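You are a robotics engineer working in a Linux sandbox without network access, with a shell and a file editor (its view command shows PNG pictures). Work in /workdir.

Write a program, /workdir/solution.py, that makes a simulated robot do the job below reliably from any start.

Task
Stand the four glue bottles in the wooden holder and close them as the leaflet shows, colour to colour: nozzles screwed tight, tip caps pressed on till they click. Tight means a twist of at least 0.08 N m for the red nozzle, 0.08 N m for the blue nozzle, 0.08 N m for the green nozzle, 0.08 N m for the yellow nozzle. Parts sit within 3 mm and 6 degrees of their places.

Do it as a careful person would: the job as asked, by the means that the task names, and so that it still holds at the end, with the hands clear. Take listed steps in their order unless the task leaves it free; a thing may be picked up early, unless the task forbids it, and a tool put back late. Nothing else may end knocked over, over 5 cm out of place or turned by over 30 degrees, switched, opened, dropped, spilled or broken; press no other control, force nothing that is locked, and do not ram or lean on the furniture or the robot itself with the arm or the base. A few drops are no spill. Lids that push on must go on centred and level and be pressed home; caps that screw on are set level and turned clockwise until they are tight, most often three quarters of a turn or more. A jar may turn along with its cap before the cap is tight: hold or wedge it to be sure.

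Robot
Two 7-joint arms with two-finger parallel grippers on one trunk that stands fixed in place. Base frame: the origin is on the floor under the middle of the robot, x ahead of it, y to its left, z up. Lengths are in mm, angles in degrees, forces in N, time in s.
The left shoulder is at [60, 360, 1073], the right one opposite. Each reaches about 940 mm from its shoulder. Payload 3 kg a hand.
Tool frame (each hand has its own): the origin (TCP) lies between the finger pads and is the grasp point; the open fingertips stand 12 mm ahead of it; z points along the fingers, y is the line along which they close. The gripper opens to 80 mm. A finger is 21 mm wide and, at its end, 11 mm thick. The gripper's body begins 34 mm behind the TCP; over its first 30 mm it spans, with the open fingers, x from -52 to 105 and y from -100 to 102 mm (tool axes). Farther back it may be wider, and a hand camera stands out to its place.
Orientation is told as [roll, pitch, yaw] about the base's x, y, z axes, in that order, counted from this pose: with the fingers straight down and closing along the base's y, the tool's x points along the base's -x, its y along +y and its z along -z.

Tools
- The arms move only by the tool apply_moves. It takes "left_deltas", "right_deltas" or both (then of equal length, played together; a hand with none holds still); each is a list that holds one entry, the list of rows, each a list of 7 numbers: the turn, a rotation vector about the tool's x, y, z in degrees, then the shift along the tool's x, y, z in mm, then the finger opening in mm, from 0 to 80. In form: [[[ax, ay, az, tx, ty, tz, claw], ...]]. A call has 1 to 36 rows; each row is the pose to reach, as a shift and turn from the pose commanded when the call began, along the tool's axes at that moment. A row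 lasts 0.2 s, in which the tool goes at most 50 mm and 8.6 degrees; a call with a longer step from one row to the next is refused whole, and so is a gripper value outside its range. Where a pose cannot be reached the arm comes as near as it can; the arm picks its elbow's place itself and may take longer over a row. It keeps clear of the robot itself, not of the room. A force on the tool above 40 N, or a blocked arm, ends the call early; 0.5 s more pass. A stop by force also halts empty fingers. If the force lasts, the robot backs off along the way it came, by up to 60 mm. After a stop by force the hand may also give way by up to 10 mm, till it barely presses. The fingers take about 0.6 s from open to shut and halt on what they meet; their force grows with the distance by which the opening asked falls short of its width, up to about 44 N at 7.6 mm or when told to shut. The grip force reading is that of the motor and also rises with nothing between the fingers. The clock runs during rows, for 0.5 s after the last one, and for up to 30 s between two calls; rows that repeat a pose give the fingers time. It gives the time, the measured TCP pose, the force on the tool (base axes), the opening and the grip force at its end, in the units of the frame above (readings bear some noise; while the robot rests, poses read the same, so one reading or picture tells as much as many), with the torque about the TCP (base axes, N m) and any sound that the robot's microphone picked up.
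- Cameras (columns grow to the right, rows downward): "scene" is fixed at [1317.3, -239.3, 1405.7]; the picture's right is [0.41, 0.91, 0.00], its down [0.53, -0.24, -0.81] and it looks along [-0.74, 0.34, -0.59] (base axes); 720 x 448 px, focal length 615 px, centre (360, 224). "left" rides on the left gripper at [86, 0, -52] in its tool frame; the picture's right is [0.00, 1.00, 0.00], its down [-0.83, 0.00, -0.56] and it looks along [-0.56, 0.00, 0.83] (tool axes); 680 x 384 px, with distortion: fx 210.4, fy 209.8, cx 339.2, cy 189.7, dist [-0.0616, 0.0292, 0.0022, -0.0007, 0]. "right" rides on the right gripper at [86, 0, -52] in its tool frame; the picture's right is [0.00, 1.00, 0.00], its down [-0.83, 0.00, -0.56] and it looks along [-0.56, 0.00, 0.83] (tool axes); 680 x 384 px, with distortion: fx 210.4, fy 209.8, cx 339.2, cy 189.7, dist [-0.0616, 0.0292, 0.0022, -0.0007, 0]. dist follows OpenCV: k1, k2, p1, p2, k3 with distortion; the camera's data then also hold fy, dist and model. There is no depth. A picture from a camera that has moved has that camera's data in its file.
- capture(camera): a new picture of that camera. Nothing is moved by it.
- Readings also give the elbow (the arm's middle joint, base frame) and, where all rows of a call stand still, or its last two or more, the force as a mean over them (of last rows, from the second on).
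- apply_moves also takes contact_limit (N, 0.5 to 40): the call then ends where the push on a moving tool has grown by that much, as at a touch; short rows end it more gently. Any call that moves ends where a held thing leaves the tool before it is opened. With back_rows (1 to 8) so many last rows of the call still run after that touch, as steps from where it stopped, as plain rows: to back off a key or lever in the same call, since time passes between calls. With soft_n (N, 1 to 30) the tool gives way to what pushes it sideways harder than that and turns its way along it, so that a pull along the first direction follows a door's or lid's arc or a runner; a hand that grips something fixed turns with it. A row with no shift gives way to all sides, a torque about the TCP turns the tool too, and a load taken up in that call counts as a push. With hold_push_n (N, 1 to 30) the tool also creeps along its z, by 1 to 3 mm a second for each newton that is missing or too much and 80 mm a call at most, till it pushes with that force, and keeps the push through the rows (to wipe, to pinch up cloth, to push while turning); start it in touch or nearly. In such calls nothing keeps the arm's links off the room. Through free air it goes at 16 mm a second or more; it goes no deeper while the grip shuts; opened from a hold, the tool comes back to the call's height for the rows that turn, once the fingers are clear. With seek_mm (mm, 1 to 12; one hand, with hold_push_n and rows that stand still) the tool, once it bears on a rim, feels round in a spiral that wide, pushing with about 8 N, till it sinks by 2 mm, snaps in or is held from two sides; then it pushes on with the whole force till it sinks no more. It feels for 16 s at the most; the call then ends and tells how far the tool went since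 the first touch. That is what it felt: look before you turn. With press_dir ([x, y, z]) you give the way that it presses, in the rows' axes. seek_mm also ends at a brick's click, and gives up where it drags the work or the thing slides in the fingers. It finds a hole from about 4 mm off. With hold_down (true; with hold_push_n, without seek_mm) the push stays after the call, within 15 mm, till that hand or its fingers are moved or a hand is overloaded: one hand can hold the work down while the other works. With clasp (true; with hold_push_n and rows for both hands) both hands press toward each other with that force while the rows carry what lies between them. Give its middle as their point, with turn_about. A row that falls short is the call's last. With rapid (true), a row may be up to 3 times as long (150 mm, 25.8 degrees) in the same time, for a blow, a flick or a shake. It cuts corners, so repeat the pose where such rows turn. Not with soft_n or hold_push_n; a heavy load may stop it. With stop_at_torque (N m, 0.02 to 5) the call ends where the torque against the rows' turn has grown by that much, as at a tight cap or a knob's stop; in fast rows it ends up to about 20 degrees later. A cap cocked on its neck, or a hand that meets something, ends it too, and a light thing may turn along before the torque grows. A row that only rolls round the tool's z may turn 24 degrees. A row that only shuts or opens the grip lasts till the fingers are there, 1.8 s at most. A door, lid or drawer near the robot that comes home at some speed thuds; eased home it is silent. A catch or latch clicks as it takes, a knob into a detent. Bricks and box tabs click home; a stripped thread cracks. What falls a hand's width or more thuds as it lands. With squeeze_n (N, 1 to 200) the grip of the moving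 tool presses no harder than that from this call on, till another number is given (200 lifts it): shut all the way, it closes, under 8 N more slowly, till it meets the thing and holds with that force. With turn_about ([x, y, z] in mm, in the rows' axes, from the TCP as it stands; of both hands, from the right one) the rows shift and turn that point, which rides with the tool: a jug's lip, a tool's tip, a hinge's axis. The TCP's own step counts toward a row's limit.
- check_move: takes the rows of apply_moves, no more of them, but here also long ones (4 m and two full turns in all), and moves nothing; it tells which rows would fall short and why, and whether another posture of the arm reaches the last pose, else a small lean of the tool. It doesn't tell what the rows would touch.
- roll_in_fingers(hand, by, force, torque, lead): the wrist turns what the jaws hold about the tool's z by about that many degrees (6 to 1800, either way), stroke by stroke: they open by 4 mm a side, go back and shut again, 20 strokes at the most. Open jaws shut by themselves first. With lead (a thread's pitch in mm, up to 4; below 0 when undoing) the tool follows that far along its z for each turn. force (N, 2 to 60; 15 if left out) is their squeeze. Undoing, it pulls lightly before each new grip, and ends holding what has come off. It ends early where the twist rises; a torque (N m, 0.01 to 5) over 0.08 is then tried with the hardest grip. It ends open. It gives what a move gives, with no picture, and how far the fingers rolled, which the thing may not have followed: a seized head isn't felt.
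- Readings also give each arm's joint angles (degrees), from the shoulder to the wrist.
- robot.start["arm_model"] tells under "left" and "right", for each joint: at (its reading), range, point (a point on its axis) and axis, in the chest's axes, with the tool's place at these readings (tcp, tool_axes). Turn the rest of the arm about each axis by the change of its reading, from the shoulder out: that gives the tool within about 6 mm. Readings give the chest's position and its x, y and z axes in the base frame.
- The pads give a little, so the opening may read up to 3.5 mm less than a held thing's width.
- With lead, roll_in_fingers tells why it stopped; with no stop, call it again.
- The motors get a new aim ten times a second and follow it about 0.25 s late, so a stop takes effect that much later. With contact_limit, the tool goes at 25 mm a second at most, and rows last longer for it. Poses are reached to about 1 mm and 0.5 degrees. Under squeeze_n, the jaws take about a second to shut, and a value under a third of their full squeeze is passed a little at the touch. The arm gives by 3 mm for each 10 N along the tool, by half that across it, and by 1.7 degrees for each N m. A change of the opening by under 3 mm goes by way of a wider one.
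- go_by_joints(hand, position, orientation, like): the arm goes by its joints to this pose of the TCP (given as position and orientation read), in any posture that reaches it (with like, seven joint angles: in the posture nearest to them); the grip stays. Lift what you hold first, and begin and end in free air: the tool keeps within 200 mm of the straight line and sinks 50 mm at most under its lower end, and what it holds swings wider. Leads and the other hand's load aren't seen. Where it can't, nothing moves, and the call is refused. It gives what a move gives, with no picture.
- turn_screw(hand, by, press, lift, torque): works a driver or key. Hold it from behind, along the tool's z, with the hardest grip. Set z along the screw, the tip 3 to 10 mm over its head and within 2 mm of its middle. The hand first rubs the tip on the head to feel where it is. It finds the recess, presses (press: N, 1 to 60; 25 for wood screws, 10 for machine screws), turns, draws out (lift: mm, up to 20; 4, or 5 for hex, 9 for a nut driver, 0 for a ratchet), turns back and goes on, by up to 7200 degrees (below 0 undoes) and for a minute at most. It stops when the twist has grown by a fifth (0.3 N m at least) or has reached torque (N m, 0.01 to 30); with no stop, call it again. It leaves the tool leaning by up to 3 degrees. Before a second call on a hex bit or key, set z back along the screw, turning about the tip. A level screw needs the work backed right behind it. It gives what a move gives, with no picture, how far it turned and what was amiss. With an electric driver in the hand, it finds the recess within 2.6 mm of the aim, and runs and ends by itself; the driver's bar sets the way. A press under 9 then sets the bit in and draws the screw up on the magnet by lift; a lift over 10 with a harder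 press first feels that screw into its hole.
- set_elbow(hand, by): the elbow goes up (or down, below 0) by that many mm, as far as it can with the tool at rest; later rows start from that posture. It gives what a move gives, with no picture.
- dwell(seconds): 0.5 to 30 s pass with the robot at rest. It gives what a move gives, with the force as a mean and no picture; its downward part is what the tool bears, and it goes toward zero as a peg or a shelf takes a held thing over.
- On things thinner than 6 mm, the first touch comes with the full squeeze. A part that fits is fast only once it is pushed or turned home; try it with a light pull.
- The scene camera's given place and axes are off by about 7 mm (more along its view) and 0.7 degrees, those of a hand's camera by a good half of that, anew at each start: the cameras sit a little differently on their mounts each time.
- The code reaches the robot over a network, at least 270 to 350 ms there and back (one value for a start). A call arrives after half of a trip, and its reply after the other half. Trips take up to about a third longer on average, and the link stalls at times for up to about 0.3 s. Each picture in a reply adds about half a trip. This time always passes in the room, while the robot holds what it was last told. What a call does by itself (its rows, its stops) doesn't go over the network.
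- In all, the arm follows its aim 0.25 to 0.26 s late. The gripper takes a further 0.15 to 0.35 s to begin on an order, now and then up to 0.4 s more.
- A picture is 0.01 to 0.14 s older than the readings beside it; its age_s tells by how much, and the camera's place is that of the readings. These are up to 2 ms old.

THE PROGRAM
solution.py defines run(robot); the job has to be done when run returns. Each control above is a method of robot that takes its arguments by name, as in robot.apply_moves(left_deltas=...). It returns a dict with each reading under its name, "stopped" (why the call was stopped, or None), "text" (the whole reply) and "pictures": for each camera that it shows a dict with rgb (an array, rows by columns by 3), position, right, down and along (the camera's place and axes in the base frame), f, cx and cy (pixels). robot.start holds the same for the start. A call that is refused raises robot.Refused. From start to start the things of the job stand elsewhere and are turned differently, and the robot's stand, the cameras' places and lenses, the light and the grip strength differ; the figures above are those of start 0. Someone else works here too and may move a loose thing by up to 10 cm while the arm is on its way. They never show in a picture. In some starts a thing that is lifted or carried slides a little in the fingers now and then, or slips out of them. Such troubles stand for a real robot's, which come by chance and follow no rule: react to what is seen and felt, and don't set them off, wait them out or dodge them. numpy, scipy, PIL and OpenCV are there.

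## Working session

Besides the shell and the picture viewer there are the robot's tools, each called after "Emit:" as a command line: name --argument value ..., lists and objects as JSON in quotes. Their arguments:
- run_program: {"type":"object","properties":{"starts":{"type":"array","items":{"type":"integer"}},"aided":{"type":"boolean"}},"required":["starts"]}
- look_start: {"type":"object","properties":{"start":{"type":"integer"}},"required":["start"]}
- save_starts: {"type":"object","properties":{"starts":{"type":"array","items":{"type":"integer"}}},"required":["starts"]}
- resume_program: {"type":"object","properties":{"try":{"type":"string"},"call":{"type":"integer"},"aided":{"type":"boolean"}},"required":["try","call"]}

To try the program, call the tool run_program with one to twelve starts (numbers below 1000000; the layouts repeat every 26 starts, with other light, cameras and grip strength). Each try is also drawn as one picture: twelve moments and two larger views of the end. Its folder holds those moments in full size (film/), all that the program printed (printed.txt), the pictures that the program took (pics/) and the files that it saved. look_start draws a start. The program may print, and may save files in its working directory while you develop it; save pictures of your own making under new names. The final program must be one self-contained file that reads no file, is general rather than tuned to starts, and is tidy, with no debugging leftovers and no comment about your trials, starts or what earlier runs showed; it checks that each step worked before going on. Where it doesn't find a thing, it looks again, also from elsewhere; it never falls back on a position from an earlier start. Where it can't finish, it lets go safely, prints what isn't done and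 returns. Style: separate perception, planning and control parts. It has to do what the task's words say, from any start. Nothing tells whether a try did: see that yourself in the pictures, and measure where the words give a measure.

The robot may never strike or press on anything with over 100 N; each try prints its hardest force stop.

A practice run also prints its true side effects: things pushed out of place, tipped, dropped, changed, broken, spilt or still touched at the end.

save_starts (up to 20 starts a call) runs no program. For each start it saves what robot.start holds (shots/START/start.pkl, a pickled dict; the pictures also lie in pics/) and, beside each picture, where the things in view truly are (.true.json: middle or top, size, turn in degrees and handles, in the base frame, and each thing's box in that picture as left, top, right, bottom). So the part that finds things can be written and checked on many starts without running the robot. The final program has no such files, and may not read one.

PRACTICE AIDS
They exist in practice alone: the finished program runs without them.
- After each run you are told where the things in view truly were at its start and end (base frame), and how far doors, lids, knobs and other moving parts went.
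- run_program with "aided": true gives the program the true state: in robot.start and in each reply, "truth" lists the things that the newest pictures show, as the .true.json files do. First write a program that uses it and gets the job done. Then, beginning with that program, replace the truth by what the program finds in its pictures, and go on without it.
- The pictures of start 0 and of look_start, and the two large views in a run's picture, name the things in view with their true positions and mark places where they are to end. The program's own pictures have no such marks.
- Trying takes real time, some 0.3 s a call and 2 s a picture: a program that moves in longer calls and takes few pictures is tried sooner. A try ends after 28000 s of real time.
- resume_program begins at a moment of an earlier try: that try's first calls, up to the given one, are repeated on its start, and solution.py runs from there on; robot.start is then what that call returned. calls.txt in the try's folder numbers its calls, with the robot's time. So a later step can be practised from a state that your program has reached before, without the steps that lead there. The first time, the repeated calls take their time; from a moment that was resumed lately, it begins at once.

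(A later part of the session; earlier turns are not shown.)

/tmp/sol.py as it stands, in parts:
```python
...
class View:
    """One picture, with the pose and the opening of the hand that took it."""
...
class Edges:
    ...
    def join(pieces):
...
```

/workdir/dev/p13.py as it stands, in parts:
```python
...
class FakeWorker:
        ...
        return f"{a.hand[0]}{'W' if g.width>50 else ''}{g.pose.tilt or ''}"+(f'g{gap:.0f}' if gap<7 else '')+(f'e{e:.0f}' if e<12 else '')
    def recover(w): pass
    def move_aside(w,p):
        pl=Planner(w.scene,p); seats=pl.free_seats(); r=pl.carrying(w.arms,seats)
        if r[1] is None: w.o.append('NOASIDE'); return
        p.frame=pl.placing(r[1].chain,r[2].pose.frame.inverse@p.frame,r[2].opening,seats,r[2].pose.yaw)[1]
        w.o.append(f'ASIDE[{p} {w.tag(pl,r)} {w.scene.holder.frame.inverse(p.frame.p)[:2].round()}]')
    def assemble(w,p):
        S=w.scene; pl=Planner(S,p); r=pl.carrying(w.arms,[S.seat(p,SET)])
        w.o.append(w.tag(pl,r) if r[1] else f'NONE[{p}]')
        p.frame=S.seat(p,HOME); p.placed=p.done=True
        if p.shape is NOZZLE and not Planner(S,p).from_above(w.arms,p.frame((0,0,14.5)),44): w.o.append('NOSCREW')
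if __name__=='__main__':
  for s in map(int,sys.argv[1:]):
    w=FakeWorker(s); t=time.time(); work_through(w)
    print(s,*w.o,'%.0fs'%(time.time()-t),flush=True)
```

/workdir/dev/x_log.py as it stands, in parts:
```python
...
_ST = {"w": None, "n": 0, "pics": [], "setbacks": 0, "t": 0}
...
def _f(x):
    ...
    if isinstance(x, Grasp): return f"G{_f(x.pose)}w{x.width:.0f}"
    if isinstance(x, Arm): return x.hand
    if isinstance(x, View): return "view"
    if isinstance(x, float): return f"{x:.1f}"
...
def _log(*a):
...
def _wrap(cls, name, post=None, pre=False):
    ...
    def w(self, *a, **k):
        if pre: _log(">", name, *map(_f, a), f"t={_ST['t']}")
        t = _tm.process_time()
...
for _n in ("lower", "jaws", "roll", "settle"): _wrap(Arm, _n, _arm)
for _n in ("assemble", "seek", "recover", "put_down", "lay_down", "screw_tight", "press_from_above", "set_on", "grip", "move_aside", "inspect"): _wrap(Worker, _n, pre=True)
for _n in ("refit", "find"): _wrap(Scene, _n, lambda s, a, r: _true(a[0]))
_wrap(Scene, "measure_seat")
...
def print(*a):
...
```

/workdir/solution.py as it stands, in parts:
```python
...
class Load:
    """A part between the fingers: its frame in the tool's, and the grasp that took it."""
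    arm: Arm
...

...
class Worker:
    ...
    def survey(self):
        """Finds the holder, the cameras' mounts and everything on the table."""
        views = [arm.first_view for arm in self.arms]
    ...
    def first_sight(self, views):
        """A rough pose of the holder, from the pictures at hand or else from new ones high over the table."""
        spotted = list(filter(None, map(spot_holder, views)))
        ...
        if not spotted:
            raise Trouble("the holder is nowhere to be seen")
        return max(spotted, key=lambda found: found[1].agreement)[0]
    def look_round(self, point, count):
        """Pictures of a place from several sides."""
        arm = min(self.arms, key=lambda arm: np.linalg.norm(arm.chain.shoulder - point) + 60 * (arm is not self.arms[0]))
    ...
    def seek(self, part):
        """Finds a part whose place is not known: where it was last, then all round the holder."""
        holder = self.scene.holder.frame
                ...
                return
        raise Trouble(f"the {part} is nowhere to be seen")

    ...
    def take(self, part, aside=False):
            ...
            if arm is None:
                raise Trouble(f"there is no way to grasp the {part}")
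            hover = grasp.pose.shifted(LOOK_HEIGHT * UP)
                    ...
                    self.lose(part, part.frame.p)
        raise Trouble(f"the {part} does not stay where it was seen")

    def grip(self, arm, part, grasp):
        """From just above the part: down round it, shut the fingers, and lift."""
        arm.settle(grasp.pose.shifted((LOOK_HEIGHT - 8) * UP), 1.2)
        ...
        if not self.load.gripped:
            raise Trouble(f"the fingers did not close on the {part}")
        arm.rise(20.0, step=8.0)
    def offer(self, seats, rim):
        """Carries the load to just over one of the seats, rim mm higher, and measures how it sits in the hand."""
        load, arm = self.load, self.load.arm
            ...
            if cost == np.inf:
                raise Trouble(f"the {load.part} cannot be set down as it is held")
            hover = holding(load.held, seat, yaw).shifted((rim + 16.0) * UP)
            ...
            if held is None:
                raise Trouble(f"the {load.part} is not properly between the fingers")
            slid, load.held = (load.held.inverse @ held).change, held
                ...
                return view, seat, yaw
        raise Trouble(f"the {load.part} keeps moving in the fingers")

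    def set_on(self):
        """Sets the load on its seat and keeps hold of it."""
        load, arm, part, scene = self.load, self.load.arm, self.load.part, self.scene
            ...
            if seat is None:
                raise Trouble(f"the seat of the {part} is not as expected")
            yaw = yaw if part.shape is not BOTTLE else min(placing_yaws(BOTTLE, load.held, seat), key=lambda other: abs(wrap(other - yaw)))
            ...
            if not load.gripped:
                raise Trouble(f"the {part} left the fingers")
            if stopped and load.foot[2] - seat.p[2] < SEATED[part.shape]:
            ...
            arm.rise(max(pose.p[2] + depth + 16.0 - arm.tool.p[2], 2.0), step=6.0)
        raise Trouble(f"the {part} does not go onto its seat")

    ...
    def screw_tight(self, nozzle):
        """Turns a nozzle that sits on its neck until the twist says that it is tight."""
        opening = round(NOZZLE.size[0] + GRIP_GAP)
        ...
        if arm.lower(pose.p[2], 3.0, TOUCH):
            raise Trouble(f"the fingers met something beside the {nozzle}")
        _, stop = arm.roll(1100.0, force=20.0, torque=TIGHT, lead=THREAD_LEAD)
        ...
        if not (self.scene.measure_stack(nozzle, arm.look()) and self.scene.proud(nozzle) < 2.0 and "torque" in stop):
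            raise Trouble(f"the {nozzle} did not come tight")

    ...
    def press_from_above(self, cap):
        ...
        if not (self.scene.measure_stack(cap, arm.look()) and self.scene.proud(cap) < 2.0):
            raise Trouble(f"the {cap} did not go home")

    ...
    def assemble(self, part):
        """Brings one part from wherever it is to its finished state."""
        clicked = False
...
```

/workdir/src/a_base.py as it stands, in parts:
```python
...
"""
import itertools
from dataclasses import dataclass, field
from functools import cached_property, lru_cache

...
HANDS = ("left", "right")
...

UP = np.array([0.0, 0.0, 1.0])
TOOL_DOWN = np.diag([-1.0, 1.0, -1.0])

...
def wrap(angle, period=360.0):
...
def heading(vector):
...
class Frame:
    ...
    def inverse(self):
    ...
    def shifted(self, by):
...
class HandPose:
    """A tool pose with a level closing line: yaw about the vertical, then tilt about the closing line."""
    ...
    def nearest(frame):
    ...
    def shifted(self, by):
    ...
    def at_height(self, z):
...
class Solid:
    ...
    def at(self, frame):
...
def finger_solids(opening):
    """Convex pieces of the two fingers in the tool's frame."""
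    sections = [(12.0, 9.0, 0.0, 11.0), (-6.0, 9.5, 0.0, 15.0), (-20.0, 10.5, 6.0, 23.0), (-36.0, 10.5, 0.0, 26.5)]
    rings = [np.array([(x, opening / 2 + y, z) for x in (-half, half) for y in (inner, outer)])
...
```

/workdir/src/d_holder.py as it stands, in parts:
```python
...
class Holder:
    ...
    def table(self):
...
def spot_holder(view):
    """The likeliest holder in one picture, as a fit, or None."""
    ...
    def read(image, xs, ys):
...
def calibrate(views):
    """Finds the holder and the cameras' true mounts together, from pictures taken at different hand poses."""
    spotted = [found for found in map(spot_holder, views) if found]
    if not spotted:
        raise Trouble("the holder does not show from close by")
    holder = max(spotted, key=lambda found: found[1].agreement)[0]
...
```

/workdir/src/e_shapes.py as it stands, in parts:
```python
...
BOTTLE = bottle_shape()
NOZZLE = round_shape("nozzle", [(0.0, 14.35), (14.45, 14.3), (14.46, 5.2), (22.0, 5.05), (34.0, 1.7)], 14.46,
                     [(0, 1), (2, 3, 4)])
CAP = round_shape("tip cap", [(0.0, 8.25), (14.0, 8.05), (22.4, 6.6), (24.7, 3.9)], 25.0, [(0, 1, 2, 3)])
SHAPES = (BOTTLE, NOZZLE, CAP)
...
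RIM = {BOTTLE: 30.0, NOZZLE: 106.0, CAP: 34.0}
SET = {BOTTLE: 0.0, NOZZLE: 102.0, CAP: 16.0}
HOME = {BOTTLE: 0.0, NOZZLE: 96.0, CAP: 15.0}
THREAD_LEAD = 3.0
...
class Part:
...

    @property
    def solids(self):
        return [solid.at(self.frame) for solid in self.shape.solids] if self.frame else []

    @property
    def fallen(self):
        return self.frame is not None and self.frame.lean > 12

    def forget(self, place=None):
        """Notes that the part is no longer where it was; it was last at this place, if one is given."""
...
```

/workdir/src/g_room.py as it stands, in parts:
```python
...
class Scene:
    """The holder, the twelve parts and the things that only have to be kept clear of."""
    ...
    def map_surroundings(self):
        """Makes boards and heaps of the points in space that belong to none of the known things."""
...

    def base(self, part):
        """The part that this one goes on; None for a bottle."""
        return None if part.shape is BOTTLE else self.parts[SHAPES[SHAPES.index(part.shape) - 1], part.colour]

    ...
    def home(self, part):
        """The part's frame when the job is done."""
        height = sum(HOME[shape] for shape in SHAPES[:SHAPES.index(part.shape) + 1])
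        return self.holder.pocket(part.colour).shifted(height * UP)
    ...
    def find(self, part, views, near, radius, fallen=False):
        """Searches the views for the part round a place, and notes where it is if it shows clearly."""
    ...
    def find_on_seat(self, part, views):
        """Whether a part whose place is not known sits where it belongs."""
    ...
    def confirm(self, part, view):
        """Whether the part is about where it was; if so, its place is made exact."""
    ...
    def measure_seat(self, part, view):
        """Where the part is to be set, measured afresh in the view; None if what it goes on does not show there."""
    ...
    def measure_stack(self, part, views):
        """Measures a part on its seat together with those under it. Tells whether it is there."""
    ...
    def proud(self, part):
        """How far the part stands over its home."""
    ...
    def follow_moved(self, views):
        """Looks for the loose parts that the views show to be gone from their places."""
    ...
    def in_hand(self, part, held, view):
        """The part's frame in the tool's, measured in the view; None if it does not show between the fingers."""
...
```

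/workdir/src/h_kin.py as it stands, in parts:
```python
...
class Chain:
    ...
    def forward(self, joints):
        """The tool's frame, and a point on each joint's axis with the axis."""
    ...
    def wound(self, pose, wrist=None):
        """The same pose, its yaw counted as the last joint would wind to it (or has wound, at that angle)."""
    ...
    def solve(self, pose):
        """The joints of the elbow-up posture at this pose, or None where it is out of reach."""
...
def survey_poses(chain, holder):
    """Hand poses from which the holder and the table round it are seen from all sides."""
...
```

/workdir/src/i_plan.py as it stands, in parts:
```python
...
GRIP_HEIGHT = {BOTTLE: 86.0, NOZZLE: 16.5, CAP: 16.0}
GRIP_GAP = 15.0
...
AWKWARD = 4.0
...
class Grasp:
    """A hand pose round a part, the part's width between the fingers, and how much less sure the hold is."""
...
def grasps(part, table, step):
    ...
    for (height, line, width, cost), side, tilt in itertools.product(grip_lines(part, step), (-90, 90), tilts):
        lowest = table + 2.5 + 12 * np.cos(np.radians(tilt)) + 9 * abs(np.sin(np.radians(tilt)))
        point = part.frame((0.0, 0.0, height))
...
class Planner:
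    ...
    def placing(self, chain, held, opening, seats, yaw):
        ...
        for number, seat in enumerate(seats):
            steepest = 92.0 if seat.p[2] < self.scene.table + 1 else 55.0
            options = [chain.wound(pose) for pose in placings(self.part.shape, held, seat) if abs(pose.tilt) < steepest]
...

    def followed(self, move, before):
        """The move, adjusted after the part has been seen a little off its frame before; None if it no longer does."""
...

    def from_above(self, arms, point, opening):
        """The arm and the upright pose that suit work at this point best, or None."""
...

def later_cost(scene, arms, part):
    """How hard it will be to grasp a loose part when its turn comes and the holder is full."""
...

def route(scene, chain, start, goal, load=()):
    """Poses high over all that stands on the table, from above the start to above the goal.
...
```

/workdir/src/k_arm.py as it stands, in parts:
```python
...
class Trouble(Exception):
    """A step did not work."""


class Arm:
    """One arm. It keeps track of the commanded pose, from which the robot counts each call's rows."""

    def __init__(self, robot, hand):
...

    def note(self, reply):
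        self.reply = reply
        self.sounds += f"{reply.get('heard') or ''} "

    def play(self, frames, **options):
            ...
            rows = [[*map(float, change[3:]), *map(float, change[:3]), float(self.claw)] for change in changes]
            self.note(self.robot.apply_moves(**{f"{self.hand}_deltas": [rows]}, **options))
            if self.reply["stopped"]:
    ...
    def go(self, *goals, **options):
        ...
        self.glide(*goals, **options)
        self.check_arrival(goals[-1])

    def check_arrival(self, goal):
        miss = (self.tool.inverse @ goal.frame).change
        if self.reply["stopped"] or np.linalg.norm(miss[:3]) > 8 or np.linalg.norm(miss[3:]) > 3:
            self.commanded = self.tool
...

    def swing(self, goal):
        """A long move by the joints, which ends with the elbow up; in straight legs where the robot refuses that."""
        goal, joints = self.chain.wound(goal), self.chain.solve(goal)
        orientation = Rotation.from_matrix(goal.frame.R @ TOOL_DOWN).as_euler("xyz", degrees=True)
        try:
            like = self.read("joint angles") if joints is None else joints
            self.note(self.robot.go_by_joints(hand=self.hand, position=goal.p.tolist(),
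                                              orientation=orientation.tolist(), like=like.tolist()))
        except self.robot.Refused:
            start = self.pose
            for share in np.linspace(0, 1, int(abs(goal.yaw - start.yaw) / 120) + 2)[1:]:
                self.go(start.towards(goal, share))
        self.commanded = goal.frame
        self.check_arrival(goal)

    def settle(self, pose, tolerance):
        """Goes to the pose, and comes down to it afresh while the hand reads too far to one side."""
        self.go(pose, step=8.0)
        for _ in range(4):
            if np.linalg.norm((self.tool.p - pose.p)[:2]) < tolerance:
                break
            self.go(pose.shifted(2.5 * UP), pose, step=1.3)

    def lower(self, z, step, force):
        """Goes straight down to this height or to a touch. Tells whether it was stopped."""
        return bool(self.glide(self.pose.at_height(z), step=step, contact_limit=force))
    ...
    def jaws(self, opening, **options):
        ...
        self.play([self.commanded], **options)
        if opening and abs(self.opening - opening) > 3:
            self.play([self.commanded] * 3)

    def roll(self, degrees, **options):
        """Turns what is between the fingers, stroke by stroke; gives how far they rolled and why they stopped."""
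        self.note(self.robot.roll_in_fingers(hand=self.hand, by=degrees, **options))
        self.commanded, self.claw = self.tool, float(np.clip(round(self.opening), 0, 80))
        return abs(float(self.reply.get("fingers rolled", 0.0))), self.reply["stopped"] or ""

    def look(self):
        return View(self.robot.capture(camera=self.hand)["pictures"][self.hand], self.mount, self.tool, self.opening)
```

```bash
cd /workdir && python3 - <<'E'
p='src/k_arm.py'; s=open(p).read()
s=s.replace('''    def note(self, reply):
        self.reply = reply
        self.sounds += f"{reply.get('heard') or ''} "
''','''    def call(self, tool, **arguments):
        """Calls one of the robot's tools that move, and keeps its readings and what was heard."""
        try:
            self.reply = tool(**arguments)
        except self.robot.Refused as refusal:
            raise Refusal(f"the robot refused a move of the {self.hand} hand ({refusal})") from refusal
        self.sounds += f"{self.reply.get('heard') or ''} "
''')
s=s.replace('''    """A step did not work."""
''','''    """A step did not work."""


class Refusal(Trouble):
    """The robot would not begin a move."""
''')
s=s.replace('''self.note(self.robot.apply_moves(**{f"{self.hand}_deltas": [rows]}, **options))''','''self.call(self.robot.apply_moves, **{f"{self.hand}_deltas": [rows]}, **options)''')
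s=s.replace('''self.note(self.robot.roll_in_fingers(hand=self.hand, by=degrees, **options))''','''self.call(self.robot.roll_in_fingers, hand=self.hand, by=degrees, **options)''')
s=s.replace('''        self.check_arrival(goals[-1])

    def check_arrival(self, goal):
        miss = (self.tool.inverse @ goal.frame).change
''','''        self.check_arrival(goals[-1].frame)

    def check_arrival(self, frame):
        miss = (self.tool.inverse @ frame).change
''')
a=s.index("    def swing("); b=s.index("    def settle(")
s=s[:a]+'''    def swing(self, goal):
        """A long move by the joints, which ends with the elbow up."""
        joints = self.chain.solve(goal)
        if joints is None:
            self.go(goal)
        else:
            self.go_by_joints(goal.frame, joints, 2)

    def go_by_joints(self, frame, joints, halvings):
        """Where the robot refuses the move, it is made in halves, and in the end in a straight leg."""
        orientation = Rotation.from_matrix(frame.R @ TOOL_DOWN).as_euler("xyz", degrees=True)
        try:
            self.call(self.robot.go_by_joints, hand=self.hand, position=frame.p.tolist(),
                      orientation=orientation.tolist(), like=joints.tolist())
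            self.commanded = frame
            self.check_arrival(frame)
        except Refusal:
            if not halvings:
                self.go(HandPose.nearest(frame))
                return
            middle = (self.read("joint angles") + joints) / 2
            self.go_by_joints(self.chain.forward(middle)[0], middle, halvings - 1)
            self.go_by_joints(frame, joints, halvings - 1)

'''+s[b:]
s=s.replace('''        if opening and abs(self.opening - opening) > 3:
            self.play([self.commanded] * 3)
''','''        if opening and abs(self.opening - opening) > 3:
            self.wait()

    def wait(self):
        self.play([self.commanded] * 3)
''')
s=s.replace('''        """Turns what is between the fingers, stroke by stroke; gives how far they rolled and why they stopped."""''','''        """Turns what is between the fingers, stroke by stroke. Gives the reason why it stopped."""''')
s=s.replace('''        return abs(float(self.reply.get("fingers rolled", 0.0))), self.reply["stopped"] or ""''','''        return self.reply["stopped"] or ""''')
s=s.replace('''        return View(self.robot.capture(camera=self.hand)["pictures"][self.hand], self.mount, self.tool, self.opening)''','''        picture = self.robot.capture(camera=self.hand)["pictures"][self.hand]
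        return View(picture, self.mount, self.tool, self.opening)''')
open(p,'w').write(s)
p='src/a_base.py'; s=open(p).read()
s=s.replace("import itertools\n","import itertools\nfrom contextlib import suppress\n")
open(p,'w').write(s)
p='src/g_room.py'; s=open(p).read()
s=s.replace('''    def base(self, part):''','''    def on_table(self, seat):
        return seat.p[2] < self.table + 1

    def base(self, part):''')
open(p,'w').write(s)
p='src/i_plan.py'; s=open(p).read()
s=s.replace("steepest = 92.0 if seat.p[2] < self.scene.table + 1 else 55.0","steepest = 92.0 if self.scene.on_table(seat) else 55.0")
open(p,'w').write(s)
E
cat > src/j_agenda.py <<'E'


# ======================================================================================================================
# Planning: the order of the work
# ======================================================================================================================

MOST_SETBACKS = 7


class Agenda:
    """Keeps to the leaflet's order: all bottles, then all nozzles, then all tip caps.

    In between it has lost parts looked for, and parts moved aside that the full holder would wall in.
    """

    def __init__(self, scene, arms):
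        self.scene, self.arms = scene, arms
        self.later_costs, self.moved_aside = {}, []

    def later_cost(self, part):
        """How hard it will be to grasp a loose part when its turn comes and the holder is full."""
        if (part, part.frame) not in self.later_costs:
            solids = self.scene.holder.solids
            for other in self.scene.parts.values():
                if other.stage > part.stage:
                    solids += other.solids
                elif other is not part:
                    solids += [solid.at(self.scene.home(other)) for solid in other.shape.solids]
            self.later_costs[part, part.frame] = Planner(self.scene, part, solids).carrying(self.arms).cost
        return self.later_costs[part, part.frame]

    def easier_now(self, part):
        return Planner(self.scene, part).carrying(self.arms).cost < self.later_cost(part) - 1.0

    def next_step(self):
        """What to do next and with which part; None if there is nothing more to try."""
        scene = self.scene
        undone = [part for part in scene.parts.values() if not part.done and part.setbacks < MOST_SETBACKS]
        due = [part for part in undone if scene.base(part) is None or scene.base(part).done]
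        if not due:
            return None
        for part in undone:
            if part.frame is None and part.setbacks < 3:
                return "seek", part
        stage = min(part.stage for part in due)
        walled_in = [part for part in undone if part.shape is not BOTTLE and part.frame and not part.placed
                     and self.later_cost(part) > AWKWARD]

        def urgency(part):
            distances = [np.linalg.norm(part.frame.p - other.frame.p) for other in walled_in if part.frame]
            return part.setbacks - 3 * (part.fallen or part.placed), min(distances, default=0.0)

        first = min((part for part in due if part.stage == stage), key=urgency)
        for part in walled_in:
            if part.stage > stage and not first.fallen and self.moved_aside.count(part) < 2 and self.easier_now(part):
                self.moved_aside.append(part)
                return "move_aside", part
        return "assemble", first
E
cat > src/z_job.py <<'E'


# ======================================================================================================================
# The job
# ======================================================================================================================

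def work_through(worker, agenda):
    for skill, part in iter(agenda.next_step, None):
        try:
            getattr(worker, skill)(part)
        except Trouble as trouble:
            print(f"Setback: {trouble}.")
            part.setbacks += 1
            worker.recover()


def run(robot):
    worker = Worker(robot)
    try:
        worker.survey()
        agenda = Agenda(worker.scene, worker.arms)
        work_through(worker, agenda)
        worker.inspect()
        work_through(worker, agenda)
    except Trouble as trouble:
        print(f"Stopped: {trouble}.")
    finally:
        worker.draw_back()
    left = [str(part) for part in worker.scene.parts.values() if not part.done] if worker.scene else ["everything"]
    print(f"Not done: {', '.join(left)}." if left else "All four bottles stand closed in the holder.")
E
python3 - <<'E'
p='/workdir/src/i_plan.py'; s=open(p).read()
a=s.index("def later_cost("); b=s.index("def route(")
s=s[:a]+s[b:]
open(p,'w').write(s)
p='/workdir/src/e_shapes.py'; s=open(p).read()
s=s.replace('''    @property
    def fallen(self):''','''    @property
    def stage(self):
        """The number of parts under it in a finished bottle."""
        return SHAPES.index(self.shape)

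    @property
    def fallen(self):''')
open(p,'w').write(s)
p='/workdir/src/g_room.py'; s=open(p).read()
s=s.replace("self.parts[SHAPES[SHAPES.index(part.shape) - 1], part.colour]","self.parts[SHAPES[part.stage - 1], part.colour]").replace("SHAPES[:SHAPES.index(part.shape) + 1]","SHAPES[:part.stage + 1]")
open(p,'w').write(s)
E
cat > src/m_skills.py <<'E'


# ======================================================================================================================
# Control: the skills
# ======================================================================================================================

SQUEEZE = {BOTTLE: 30.0, NOZZLE: 30.0, CAP: 200.0}
SEATED = {BOTTLE: 9.0, NOZZLE: 2.5, CAP: 6.0}
TOUCH = 5.0
TIGHT_TWIST = 0.15
LOOK_HEIGHT = 45.0
NUDGES = ((0, 0), (0, 0), (1, 0), (-1, 0), (0, 1), (0, -1))
# Places in the holder's frame round which a lost part is looked for.
SEARCH_PLACES = ((0, 0), (-130, -110), (130, -110), (130, 130), (-130, 130), (330, -80), (330, 120))


@dataclass
class Load:
    """A part between the fingers: its frame in the tool's, and the grasp that took it."""
    arm: Arm
    part: Part
    held: Frame
    grasp: Grasp

    @property
    def gripped(self):
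        return self.grasp.width - 5.0 < self.arm.opening < self.grasp.width + 4.0

    @property
    def frame(self):
        return self.arm.tool @ self.held


class Worker:
    """Both arms at work in the scene. The first of them works, while the other rests out of its way."""

    def __init__(self, robot):
        self.arms = [Arm(robot, hand) for hand in HANDS]
        self.scene = self.move = self.load = None

    # ---- getting about

    def take_turn(self, arm):
        if arm is not self.arms[0]:
            self.park(self.arms[0])
            self.arms.reverse()

    def park(self, arm):
        if self.scene:
            self.travel(arm, arm.chain.rest)
        else:
            arm.swing(arm.chain.rest)

    def travel(self, arm, goal):
        load = [self.load.held(solid.corners) for solid in self.load.part.shape.solids] if self.load else []
        above, *others = route(self.scene, arm.chain, arm.pose, goal, load)
        if above.p[2] > arm.pose.p[2] + 1:
            arm.go(above)
        for pose in others:
            arm.swing(pose)
        if others[-1].p[2] > goal.p[2] or abs(arm.opening - arm.claw) > 3 and not self.load:
            arm.go(goal)

    # ---- looking

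    def survey(self):
        """Finds the holder, the cameras' mounts and everything on the table."""
        views = [arm.first_view for arm in self.arms]
        holder = self.first_sight(views)
        self.park(self.arms[1])
        for arm in list(self.arms):
            self.take_turn(arm)
            for pose in survey_poses(arm.chain, holder):
                with suppress(Trouble):
                    arm.swing(pose)
                    views.append(arm.look())
        holder = calibrate(views)
        if holder is None:
            raise Trouble("the holder does not show from close by")
        self.scene = Scene(holder, views)

    def first_sight(self, views):
        """A rough pose of the holder, from the pictures at hand or else from new ones high over the table."""
        spotted = list(filter(None, map(spot_holder, views)))
        for arm, ahead, yaw in itertools.product(list(self.arms), (450.0, 620.0), (0.0, -90.0)):
            if spotted:
                break
            self.park(self.arms[1])
            self.take_turn(arm)
            arm.swing(HandPose(arm.chain.shoulder * (1, 0.2, 1) + (ahead, 0.0, 40.0), arm.chain.sense * yaw))
            spotted = list(filter(None, [spot_holder(arm.look())]))
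        if not spotted:
            raise Trouble("the holder is nowhere to be seen")
        return max(spotted, key=lambda found: found[1].agreement)[0]

    def look_round(self, point, count):
        """Pictures of a place from several sides."""
        arm = min(self.arms, key=lambda arm: np.linalg.norm(arm.chain.shoulder - point) - 60 * (arm is self.arms[0]))
        self.take_turn(arm)
        arm.claw, views = 80.0, []
        for pose in itertools.islice(viewing_poses(self.scene, arm.chain, point), count):
            self.travel(arm, pose)
            views.append(arm.look())
        return views

    def seek(self, part):
        """Finds a part whose place is not known: where it was last, then all round the holder."""
        scene = self.scene
        places = [] if part.last_place is None else [part.last_place]
        for place in places + [scene.holder.frame((x, y, 0.0)) for x, y in SEARCH_PLACES]:
            views = self.look_round(place, 4)
            found = views and (scene.find_on_seat(part, views) or scene.find(part, views, place, 280.0, fallen=True))
            scene.follow_moved(views)
            if found:
                scene.map_surroundings()
                return
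        raise Trouble(f"the {part} is nowhere to be seen")

    def inspect(self):
        """A last look at the closed bottles. A cap that does not show on its nozzle counts as not done."""
        views = self.look_round(self.scene.holder.frame.p, 2)
        for part in self.scene.parts.values():
            if views and part.shape is CAP and part.done and not self.scene.measure_stack(part, views):
                part.forget()

    # ---- taking and setting down

    def take(self, part, aside):
        """Picks the part up, after a look from just above it. Gives the seats that the grasp was chosen for."""
        for _ in range(4):
            self.move = move = Planner(self.scene, part).next_move(self.arms, aside)
            if move is None:
                raise Trouble(f"there is no way to grasp the {part}")
            self.take_turn(move.arm)
            move.arm.claw = move.grasp.opening
            self.travel(move.arm, move.grasp.pose.shifted(LOOK_HEIGHT * UP))
            view, before = move.arm.look(), part.frame
            confirmed = self.scene.confirm(part, view)
            if not confirmed and not self.scene.find(part, [view], before.p, 130.0):
                part.forget()
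                raise Trouble(f"the {part} is not where it was seen")
            self.scene.follow_moved([view])
            grasp = Planner(self.scene, part).adjusted(move, before) if confirmed else None
            if grasp:
                self.grip(move.arm, part, grasp)
                return move.seats
        raise Trouble(f"the {part} does not stay where it was seen")

    def grip(self, arm, part, grasp):
        """From just above the part: down round it, shut the fingers, and lift."""
        arm.settle(grasp.pose.shifted((LOOK_HEIGHT - 8) * UP), 1.2)
        if arm.lower(grasp.pose.p[2], 3.0, TOUCH) and arm.tool.p[2] > grasp.pose.p[2] + 2.5:
            raise Trouble(f"the hand met something over the {part}")
        held = arm.tool.inverse @ part.frame
        arm.jaws(0.0, squeeze_n=SQUEEZE[part.shape])
        off_centre = held((0.0, 0.0, held.inverse.p[2]))[1]
        self.load = Load(arm, part, held.shifted((0.0, -off_centre, 0.0)), grasp)
        part.forget()
        if not self.load.gripped:
            raise Trouble(f"the fingers did not close on the {part}")
        arm.rise(20.0, step=8.0)

    def offer(self, seats, rim):
        """Carries the load to just over one of the seats, rim mm higher, and measures how it sits in the hand."""
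        load, arm = self.load, self.load.arm
        for _ in range(3):
            planner = Planner(self.scene, load.part)
            _, seat, pose = planner.placing(arm.chain, load.held, load.grasp.opening, seats, arm.pose.yaw)
            if seat is None:
                raise Trouble(f"the {load.part} cannot be set down as it is held")
            hover = pose.shifted((rim + 16.0) * UP)
            if np.linalg.norm((arm.commanded.inverse @ hover.frame).change) < 25:
                arm.go(hover, step=8.0)
            else:
                self.travel(arm, hover)
            view = arm.look()
            held = self.scene.in_hand(load.part, load.held, view) if load.gripped else None
            if held is None:
                raise Trouble(f"the {load.part} is not properly between the fingers")
            slid, load.held = (load.held.inverse @ held).change, held
            if np.linalg.norm(slid[3:5]) < 5 and np.linalg.norm(slid[:3]) < 8:
                return view, seat
        raise Trouble(f"the {load.part} keeps moving in the fingers")

    def pose_for(self, seat):
        """The hand's pose, nearest to its present one, that puts the load on the seat."""
        load, here = self.load, self.load.arm.pose
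        return min(placings(load.part.shape, load.held, seat), key=lambda pose: abs(wrap(pose.yaw - here.yaw)))

    def set_on(self):
        """Sets the load on its seat and keeps hold of it."""
        load, arm, part, scene = self.load, self.load.arm, self.load.part, self.scene
        depth, arm.sounds = RIM[part.shape] - SET[part.shape], ""
        for nudge in NUDGES:
            view, _ = self.offer([scene.seat(part, SET)], depth)
            seat = scene.measure_seat(part, view)
            if seat is None:
                raise Trouble(f"the seat of the {part} is not as expected")
            pose = self.pose_for(seat).shifted(1.2 * np.array([*nudge, 0.0]))
            arm.settle(pose.shifted((depth + 4.0) * UP), 0.5)
            stopped = arm.lower(pose.p[2] - 4.0, 1.5, TOUCH)
            if not load.gripped:
                raise Trouble(f"the {part} left the fingers")
            if "snap" in arm.sounds or stopped and load.frame.p[2] - seat.p[2] < SEATED[part.shape]:
                part.frame, part.placed = seat, True
                return
            arm.rise(max(pose.p[2] + depth + 16.0 - arm.tool.p[2], 2.0), step=6.0)
        raise Trouble(f"the {part} does not go onto its seat")

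    def put_down(self, seats):
        """Puts the load on one of these places on the table."""
        load, arm = self.load, self.load.arm
        _, seat = self.offer(seats, 0.0)
        pose = self.pose_for(seat)
        arm.go(pose.shifted(6.0 * UP), step=8.0)
        if not arm.lower(pose.p[2] - 8.0, 1.5, TOUCH):
            raise Trouble(f"the {load.part} did not meet the table")
        load.part.frame = seat if seat.lean < 45 else pose.frame @ load.held
        self.let_go()

    def let_go(self):
        load, self.load, self.move = self.load, None, None
        load.arm.jaws(load.grasp.opening)
        load.arm.rise(LOOK_HEIGHT, step=10.0)

    # ---- closing

    def come_above(self, part, height, opening):
        """Brings an upright hand over a part on its seat. Gives the arm and its pose at this height of the part."""
        choice = Planner(self.scene, part).from_above(self.arms, part.frame((0.0, 0.0, height)), opening)
        if not choice:
            raise Trouble(f"no hand reaches the {part} from straight above")
        arm, pose = choice
        self.take_turn(arm)
        arm.claw = max(opening, 40.0)
        self.travel(arm, pose.at_height(part.frame.p[2] + GRIP_HEIGHT[part.shape] + LOOK_HEIGHT))
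        self.check_seated(arm, part)
        return arm, HandPose(part.frame((0.0, 0.0, height)), pose.yaw)

    def check_seated(self, arm, part):
        if not self.scene.measure_stack(part, [arm.look()]):
            part.forget()
            raise Trouble(f"the {part} does not show on its seat")

    def screw_tight(self, nozzle):
        """Turns a nozzle that sits on its neck until the twist says that it is tight."""
        opening = float(round(NOZZLE.size[0] + GRIP_GAP))
        arm, pose = self.come_above(nozzle, GRIP_HEIGHT[NOZZLE], opening)
        arm.settle(pose.shifted(20.0 * UP), 0.6)
        if arm.lower(pose.p[2], 3.0, TOUCH):
            raise Trouble(f"the fingers met something beside the {nozzle}")
        stop = arm.roll(1100.0, force=20.0, torque=TIGHT_TWIST, lead=THREAD_LEAD)
        arm.jaws(opening)
        arm.rise(LOOK_HEIGHT)
        self.check_seated(arm, nozzle)
        if "torque" not in stop or self.scene.proud(nozzle) > 2.0:
            raise Trouble(f"the {nozzle} did not come tight")

    def press_held(self):
        """Presses the cap that the fingers hold onto its nozzle. Tells whether it clicked."""
        arm = self.load.arm
        for force in (14.0, 20.0):
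            if "snap" not in arm.sounds:
                arm.lower(arm.tool.p[2] - 12.0, 1.0, force)
        return "snap" in arm.sounds

    def press_from_above(self, cap):
        """Presses a cap that sits on its nozzle home with the shut fingertips."""
        arm, pose = self.come_above(cap, CAP.size[2] + FINGERTIP, 0.0)
        arm.jaws(0.0, squeeze_n=15.0)
        arm.settle(pose.shifted(5.0 * UP), 0.8)
        arm.lower(pose.p[2] - 14.0, 1.0, 22.0)
        arm.rise(LOOK_HEIGHT - 15.0)
        arm.jaws(40.0)
        self.check_seated(arm, cap)
        if self.scene.proud(cap) > 2.0:
            raise Trouble(f"the {cap} did not go home")

    # ---- whole steps

    def carry(self, part):
        """Takes the part to its seat or, where no grasp does for that, to a better place on the table."""
        seats = self.take(part, aside=False)
        if self.scene.on_table(seats[0]):
            self.put_down(seats)
            return
        self.set_on()
        clicked = part.shape is CAP and self.press_held()
        self.let_go()
        if part.shape is not NOZZLE:
            self.check_seated(self.arms[0], part)
        part.done = clicked

    def assemble(self, part):
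        """Brings one part from wherever it is to its finished state."""
        if part.frame is None:
            self.seek(part)
        for _ in range(4):
            if not part.placed:
                self.carry(part)
        if not part.placed:
            raise Trouble(f"no grasp on the {part} does for its seat")
        if part.shape is NOZZLE:
            self.screw_tight(part)
        if part.shape is CAP and not part.done:
            self.press_from_above(part)
        part.done = True

    def move_aside(self, part):
        """Takes a part from a place that the full holder would wall in, and puts it where there is room."""
        self.put_down(self.take(part, aside=True))

    # ---- after a trouble

    def recover(self):
        """Notes the grasp that failed, frees the hand without dropping what it holds, and lifts it clear."""
        arm, load = self.arms[0], self.load
        if self.move:
            self.move.part.failed_grasps.append(self.move.grasp.pose)
            self.move = None
        arm.wait()
        for rescue in (self.stand_on_table, self.lower_to_table):
            if self.load and load.gripped and not load.part.placed:
                with suppress(Trouble):
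                    rescue()
        with suppress(Trouble):
            if not self.load:
                arm.rise(LOOK_HEIGHT, step=10.0)
                return
            if not load.part.placed:
                load.part.forget(load.frame(load.part.shape.middle))
            self.let_go()

    def stand_on_table(self):
        self.load.arm.rise(20.0, step=8.0)
        self.put_down(Planner(self.scene, self.load.part).free_seats())

    def lower_to_table(self):
        """Lowers the load, however it is held, until it touches: over a free place if the arm gets there."""
        load, arm = self.load, self.load.arm
        for spot in Planner(self.scene, load.part).free_spots():
            above = HandPose(spot + (load.part.shape.size[2] + 30.0) * UP, arm.pose.yaw)
            if Planner(self.scene, load.part).pose_cost(arm.chain, above.at_height(spot[2] + 25.0), 80.0) < np.inf:
                with suppress(Trouble):
                    self.travel(arm, above)
                break
        if load.gripped:
            arm.lower(self.scene.table + FINGERTIP, 2.0, TOUCH)

    def draw_back(self):
        """Lets go of whatever is still held, and takes the working hand away from the table."""
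        with suppress(Trouble):
            if self.load:
                self.recover()
            self.park(self.arms[0])
E
python3 - <<'E'
p='/workdir/src/i_plan.py'; s=open(p).read()
a=s.index("    def followed("); b=s.index("    def from_above(")
s=s[:a]+'''    def adjusted(self, move, before):
        """The move's grasp, now that the part is seen a little off its frame before; None if that no longer fits."""
        now, pose, chain = self.part.frame, move.grasp.pose, move.arm.chain
        spin = heading((now.R @ before.R.T)[:, 0])
        grasp = Grasp(HandPose(now(before.inverse(pose.p)), pose.yaw + spin, pose.tilt), move.grasp.width, 0.0)
        held = grasp.pose.frame.inverse @ now
        return grasp if self.pose_cost(chain, chain.wound(grasp.pose), grasp.opening, held) < np.inf else None

'''+s[b:]
s=s.replace("lowest = table + 2.5 + 12 * np.cos","lowest = table + 2.5 + FINGERTIP * np.cos")
open(p,'w').write(s)
p='/workdir/src/a_base.py'; s=open(p).read()
s=s.replace("UP = np.array([0.0, 0.0, 1.0])\n","FINGERTIP = 12.0\nUP = np.array([0.0, 0.0, 1.0])\n").replace("sections = [(12.0, 9.0, 0.0, 11.0),","sections = [(FINGERTIP, 9.0, 0.0, 11.0),")
open(p,'w').write(s)
p='/workdir/src/d_holder.py'; s=open(p).read()
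s=s.replace('''    """Finds the holder and the cameras' true mounts together, from pictures taken at different hand poses."""''','''    """Finds the holder, if it shows, together with the cameras' true mounts, from pictures at different hand poses."""''').replace('''        raise Trouble("the holder does not show from close by")''','''        return None''')
open(p,'w').write(s)
p='/workdir/dev/p13.py'; s=open(p).read()
s=s[:s.index("    def recover(w)")]+'''    def recover(w): pass
    def seek(w,p): w.o.append(f'SEEK[{p}]'); raise Trouble('x')
    def move_aside(w,p):
        pl=Planner(w.scene,p); m=pl.next_move(w.arms,True)
        if m is None: w.o.append('NOASIDE'); return
        tag=w.tag(pl,(m.cost,m.arm,m.grasp))
        p.frame=pl.placing(m.arm.chain,m.grasp.pose.frame.inverse@p.frame,m.grasp.opening,m.seats,m.grasp.pose.yaw)[1]
        w.o.append(f'ASIDE[{p} {tag} {w.scene.holder.frame.inverse(p.frame.p)[:2].round()}]')
    def assemble(w,p):
        S=w.scene
        if p.frame:
            pl=Planner(S,p); m=pl.carrying(w.arms,[S.seat(p,SET)])
            if not m.arm and p.setbacks<1: w.o.append(f'LATER[{p}]'); raise Trouble('x')
            w.o.append(w.tag(pl,(m.cost,m.arm,m.grasp)) if m.arm else f'NONE[{p}]')
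        p.frame=S.seat(p,HOME); p.placed=p.done=True
        if p.shape is NOZZLE and not Planner(S,p).from_above(w.arms,p.frame((0,0,14.5)),44): w.o.append('NOSCREW')
def one(s):
    w=FakeWorker(s); t=time.time(); sol.print=lambda *a:None; work_through(w,Agenda(w.scene,w.arms))
    return ' '.join([str(s),*w.o,'%.0fs'%(time.time()-t)])
if __name__=='__main__':
    from multiprocessing import Pool
    with Pool(2) as P:
        for r in P.imap(one,list(map(int,sys.argv[1:]))): print(r,flush=True)
'''
open(p,'w').write(s)
p='/workdir/dev/x_log.py'; s=open(p).read()
s=s.replace('''    if isinstance(x, Arm): return x.hand''','''    if isinstance(x, Arm): return x.hand
    if isinstance(x, Move): return f"M {x.cost:.1f} {_f(x.arm)} {_f(x.grasp)} seat {_f(x.seats[0]) if x.seats else None}"''')
s=s.replace('"lay_down", ','"lower_to_table", ').replace('for _n in ("refit", "find")','for _n in ("refit", "find", "find_on_seat")')
s=s.replace('''if pre: _log(">", name, *map(_f, a), f"t={_ST['t']}")''','''if pre: _log(">", name, *[_f(x) for x in a if not isinstance(x, list)], f"t={_ST['t']}")''')
open(p,'w').write(s)
E
dev/build.sh dev/x_log.py; cd dev; OMP_NUM_THREADS=1 timeout 570 python3 p13.py $(seq 0 25) 2>&1 | tail -30
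```

```text
0 l ASIDE[blue tip cap l-22.5e7 [170. 126.]] r-22.5 lW l l l r-7.5g4 l r l-7.5 r l 73s
1 l l r-15.0e8 l l r l l-22.5 l l l l 15s
2 l l7.5 r l r l l l l l l l-7.5 14s
3 l r r-15.0 l r l r l-30.0 l r r r 17s
4 l rW40.0e11 l r l35.0g2 r r r l-30.0g4e9 l l-15.0 r7.5 162s
5 l r l15.0 l15.0 l-22.5 l r-15.0 l l r r l 13s
6 r r l15.0 r-7.5 r7.5 l7.5 r l r r r r 21s
7 l r r-7.5 r l l7.5 l7.5 l l45.0g6 l l15.0 l 16s
8 l r l l15.0 r-15.0 l l l7.5 l l l l7.5 15s
9 l r r l l r r-7.5 r-7.5 r l l r-30.0 17s
10 l l r-7.5 l l r r l l l l7.5 l 13s
11 l15.0 l r rg6 l r l r l l l-30.0 l 15s
12 l7.5 r l l30.0 r-30.0 l l l l-7.5 l r l-15.0 17s
13 l r r r r-22.5 l l l-22.5 l l l l7.5 18s
14 l r l22.5 r r l r l r r-7.5 l r 16s
15 l r-7.5 r r l r l r l r7.5 l r 21s
16 l l l l30.0 r l-22.5 l r-30.0g6 r r-22.5 l r-30.0 18s
17 l r l l r l-7.5 l l l l r-15.0 l 19s
18 l r7.5 l15.0 r l7.5 l l l-22.5 r l7.5 l r-15.0 18s
19 l r rg6 l15.0 r l l7.5 r7.5 l l7.5 l l-22.5 26s
20 r r r r r r l7.5 r r l l r-22.5 23s
21 ASIDE[blue tip cap r-7.5 [-117.  128.]] l30.0e6 l r30.0 r l l l r-7.5 l45.0 l l-7.5 r 43s
22 r r l15.0 l15.0 l l r-22.5 l-22.5 r l7.5 l l 25s
23 l7.5 r r rg6 r r l-22.5 r rg7 r l l7.5 29s
24 r r l15.0 r-15.0 r l l22.5 l7.5 l7.5 r l-30.0g4 l 27s
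25 ASIDE[red nozzle l-7.5 [136. -88.]] l r r-15.0 r r l r-22.5g5 l7.5 l-15.0 l l r 34s
```

```bash
cd /workdir && ls && wc -l src/* && cat dev/build.sh && cat dev/x_log.py
```

```text
dev
pics
runs
shots
solution.py
src
start0
  174 src/a_base.py
  129 src/b_view.py
  117 src/c_edges.py
  127 src/d_holder.py
  143 src/e_shapes.py
   75 src/f_search.py
  208 src/g_room.py
  105 src/h_kin.py
  293 src/i_plan.py
   58 src/j_agenda.py
  149 src/k_arm.py
  355 src/m_skills.py
   30 src/z_job.py
 1963 total
#!/bin/bash
cd /workdir; cat src/*.py "$@" > solution.py; python3 -c "import ast;ast.parse(open('/workdir/solution.py').read())"


import pickle as _pk, time as _tm, traceback as _tb, json as _js
np.set_printoptions(precision=1, suppress=True, linewidth=200)
_ST = {"w": None, "n": 0, "pics": [], "setbacks": 0, "t": 0}
_MAX_SETBACKS = 6
def _f(x):
    if isinstance(x, Frame): return f"F{x.p}y{x.yaw:.0f}l{x.lean:.1f}"
    if isinstance(x, HandPose): return f"H{x.p}y{x.yaw:.0f}t{x.tilt:.1f}"
    if isinstance(x, Fit): return f"fit {_f(x.frame)} a{x.agreement:.2f} n{sum(t.sought for t in x.traces)}"
    if isinstance(x, Grasp): return f"G{_f(x.pose)}w{x.width:.0f}"
    if isinstance(x, Arm): return x.hand
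    if isinstance(x, Move): return f"M {x.cost:.1f} {_f(x.arm)} {_f(x.grasp)} seat {_f(x.seats[0]) if x.seats else None}"
    if isinstance(x, View): return "view"
    if isinstance(x, float): return f"{x:.1f}"
    if isinstance(x, (tuple, list)): return "(" + ",".join(map(_f, x[:4])) + ")"
    return str(x)
def _log(*a):
    with open("log.txt", "a") as f: f.write(f"#{_ST['n']} " + " ".join(map(str, a)) + "\n")
def _true(part):
    for t in _ST.get("truth") or []:
        if t["name"].replace("-labelled glue", "") == str(part):
            return f"TRUE {t['centre'][0]:.0f} {t['centre'][1]:.0f} {t['foot_top_z'][0]:.0f} y{t['yaw']:.0f} t{t['tilt']}"
    return ""
def _wrap(cls, name, post=None, pre=False):
    fn = getattr(cls, name, None)
    if fn is None: return
    def w(self, *a, **k):
        if pre: _log(">", name, *[_f(x) for x in a if not isinstance(x, list)], f"t={_ST['t']}")
        t = _tm.process_time()
        r = fn(self, *a, **k)
        if not pre: _log("  ", name, *[_f(x) for x in a if not isinstance(x, (View, list))], "->", _f(r), post(self, a, r) if post else "", f"[{_tm.process_time()-t:.1f}s]" if _tm.process_time()-t > 1 else "")
        return r
    setattr(cls, name, w)
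_arm = lambda s, a, r: f"| {s.tool.p} F{s.read('force')} op{s.opening} gf{s.read('grip_force')} {s.reply.get('heard') or ''} {(s.reply['stopped'] or '')[:110 if 'roll' in s.reply['text'] else 17]}"
for _n in ("lower", "jaws", "roll", "settle"): _wrap(Arm, _n, _arm)
for _n in ("assemble", "seek", "recover", "put_down", "lower_to_table", "screw_tight", "press_from_above", "set_on", "grip", "move_aside", "inspect"): _wrap(Worker, _n, pre=True)
for _n in ("refit", "find", "find_on_seat"): _wrap(Scene, _n, lambda s, a, r: _true(a[0]))
_wrap(Scene, "measure_seat")
_wrap(Scene, "in_hand", lambda s, a, r: (f"world {_f(a[2].tool @ r)} " if r else "") + _true(a[0]))
_wrap(Planner, "carrying")
_look = Arm.look
def _look2(self):
    v = _look(self)
    w = _ST["w"]
    _ST["pics"].append(dict(n=_ST["n"], hand=self.hand, tool=(v.tool.p, v.tool.R), opening=v.opening, error=self.mount.error.change, given=(self.mount.given.p, self.mount.given.R),
        holder=(w.scene.holder.frame.p, w.scene.holder.frame.yaw, w.scene.holder.order) if w.scene else None,
        parts={str(p): (p.frame.p, p.frame.R, p.placed) for p in w.scene.parts.values() if p.frame} if w.scene else None,
        load=(str(w.load.part), w.load.held.p, w.load.held.R) if w.load else None, truth=_ST.get("truth")))
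    _pk.dump(_ST["pics"], open("looks.pkl", "wb"))
    _log("   look", self.hand, v.tool.p, "q", self.read("joint angles").round())
    return v
Arm.look = _look2
_init = Worker.__init__
def _init2(self, robot):
    _init(self, robot); _ST["w"] = self
Worker.__init__ = _init2
class _Spy:
    def __init__(s, r): s._r = r; s.start = r.start; s.Refused = r.Refused
    def __getattr__(s, n):
        fn = getattr(s._r, n)
        def w(**k):
            try: r = fn(**k)
            except s.Refused as e:
                _log("   !! REFUSED", n, str(k)[:200], e); raise
            _ST["n"] += 1; _ST["t"] = r.get("time_s", _ST["t"])
            if n == "capture": _ST["truth"] = r.get("truth")
            elif n == "roll_in_fingers": _log("   roll text:", {x: r[x] for x in r if not x.startswith(("left", "right", "chest", "text", "pictures", "truth"))})
            elif r.get("stopped") and ("contact_limit" not in k or "changed by as much" not in r["stopped"]) or r.get("heard"): _log("   !!", n, "t", r["time_s"], r.get("heard"), r["stopped"])
            return r
        return w
_run = run
_print = print
class _Abort(BaseException): pass
def print(*a):
    _log("PRINT", *a); _print(*a)
    if str(a[0]).startswith("Setback"):
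        _ST["setbacks"] += 1
        if _ST["setbacks"] >= _MAX_SETBACKS: raise _Abort()
def run(robot):
    try: _run(_Spy(robot))
    except _Abort: _print("aborted")
    except Exception:
        _log(_tb.format_exc()); _print(_tb.format_exc()[-600:])
```

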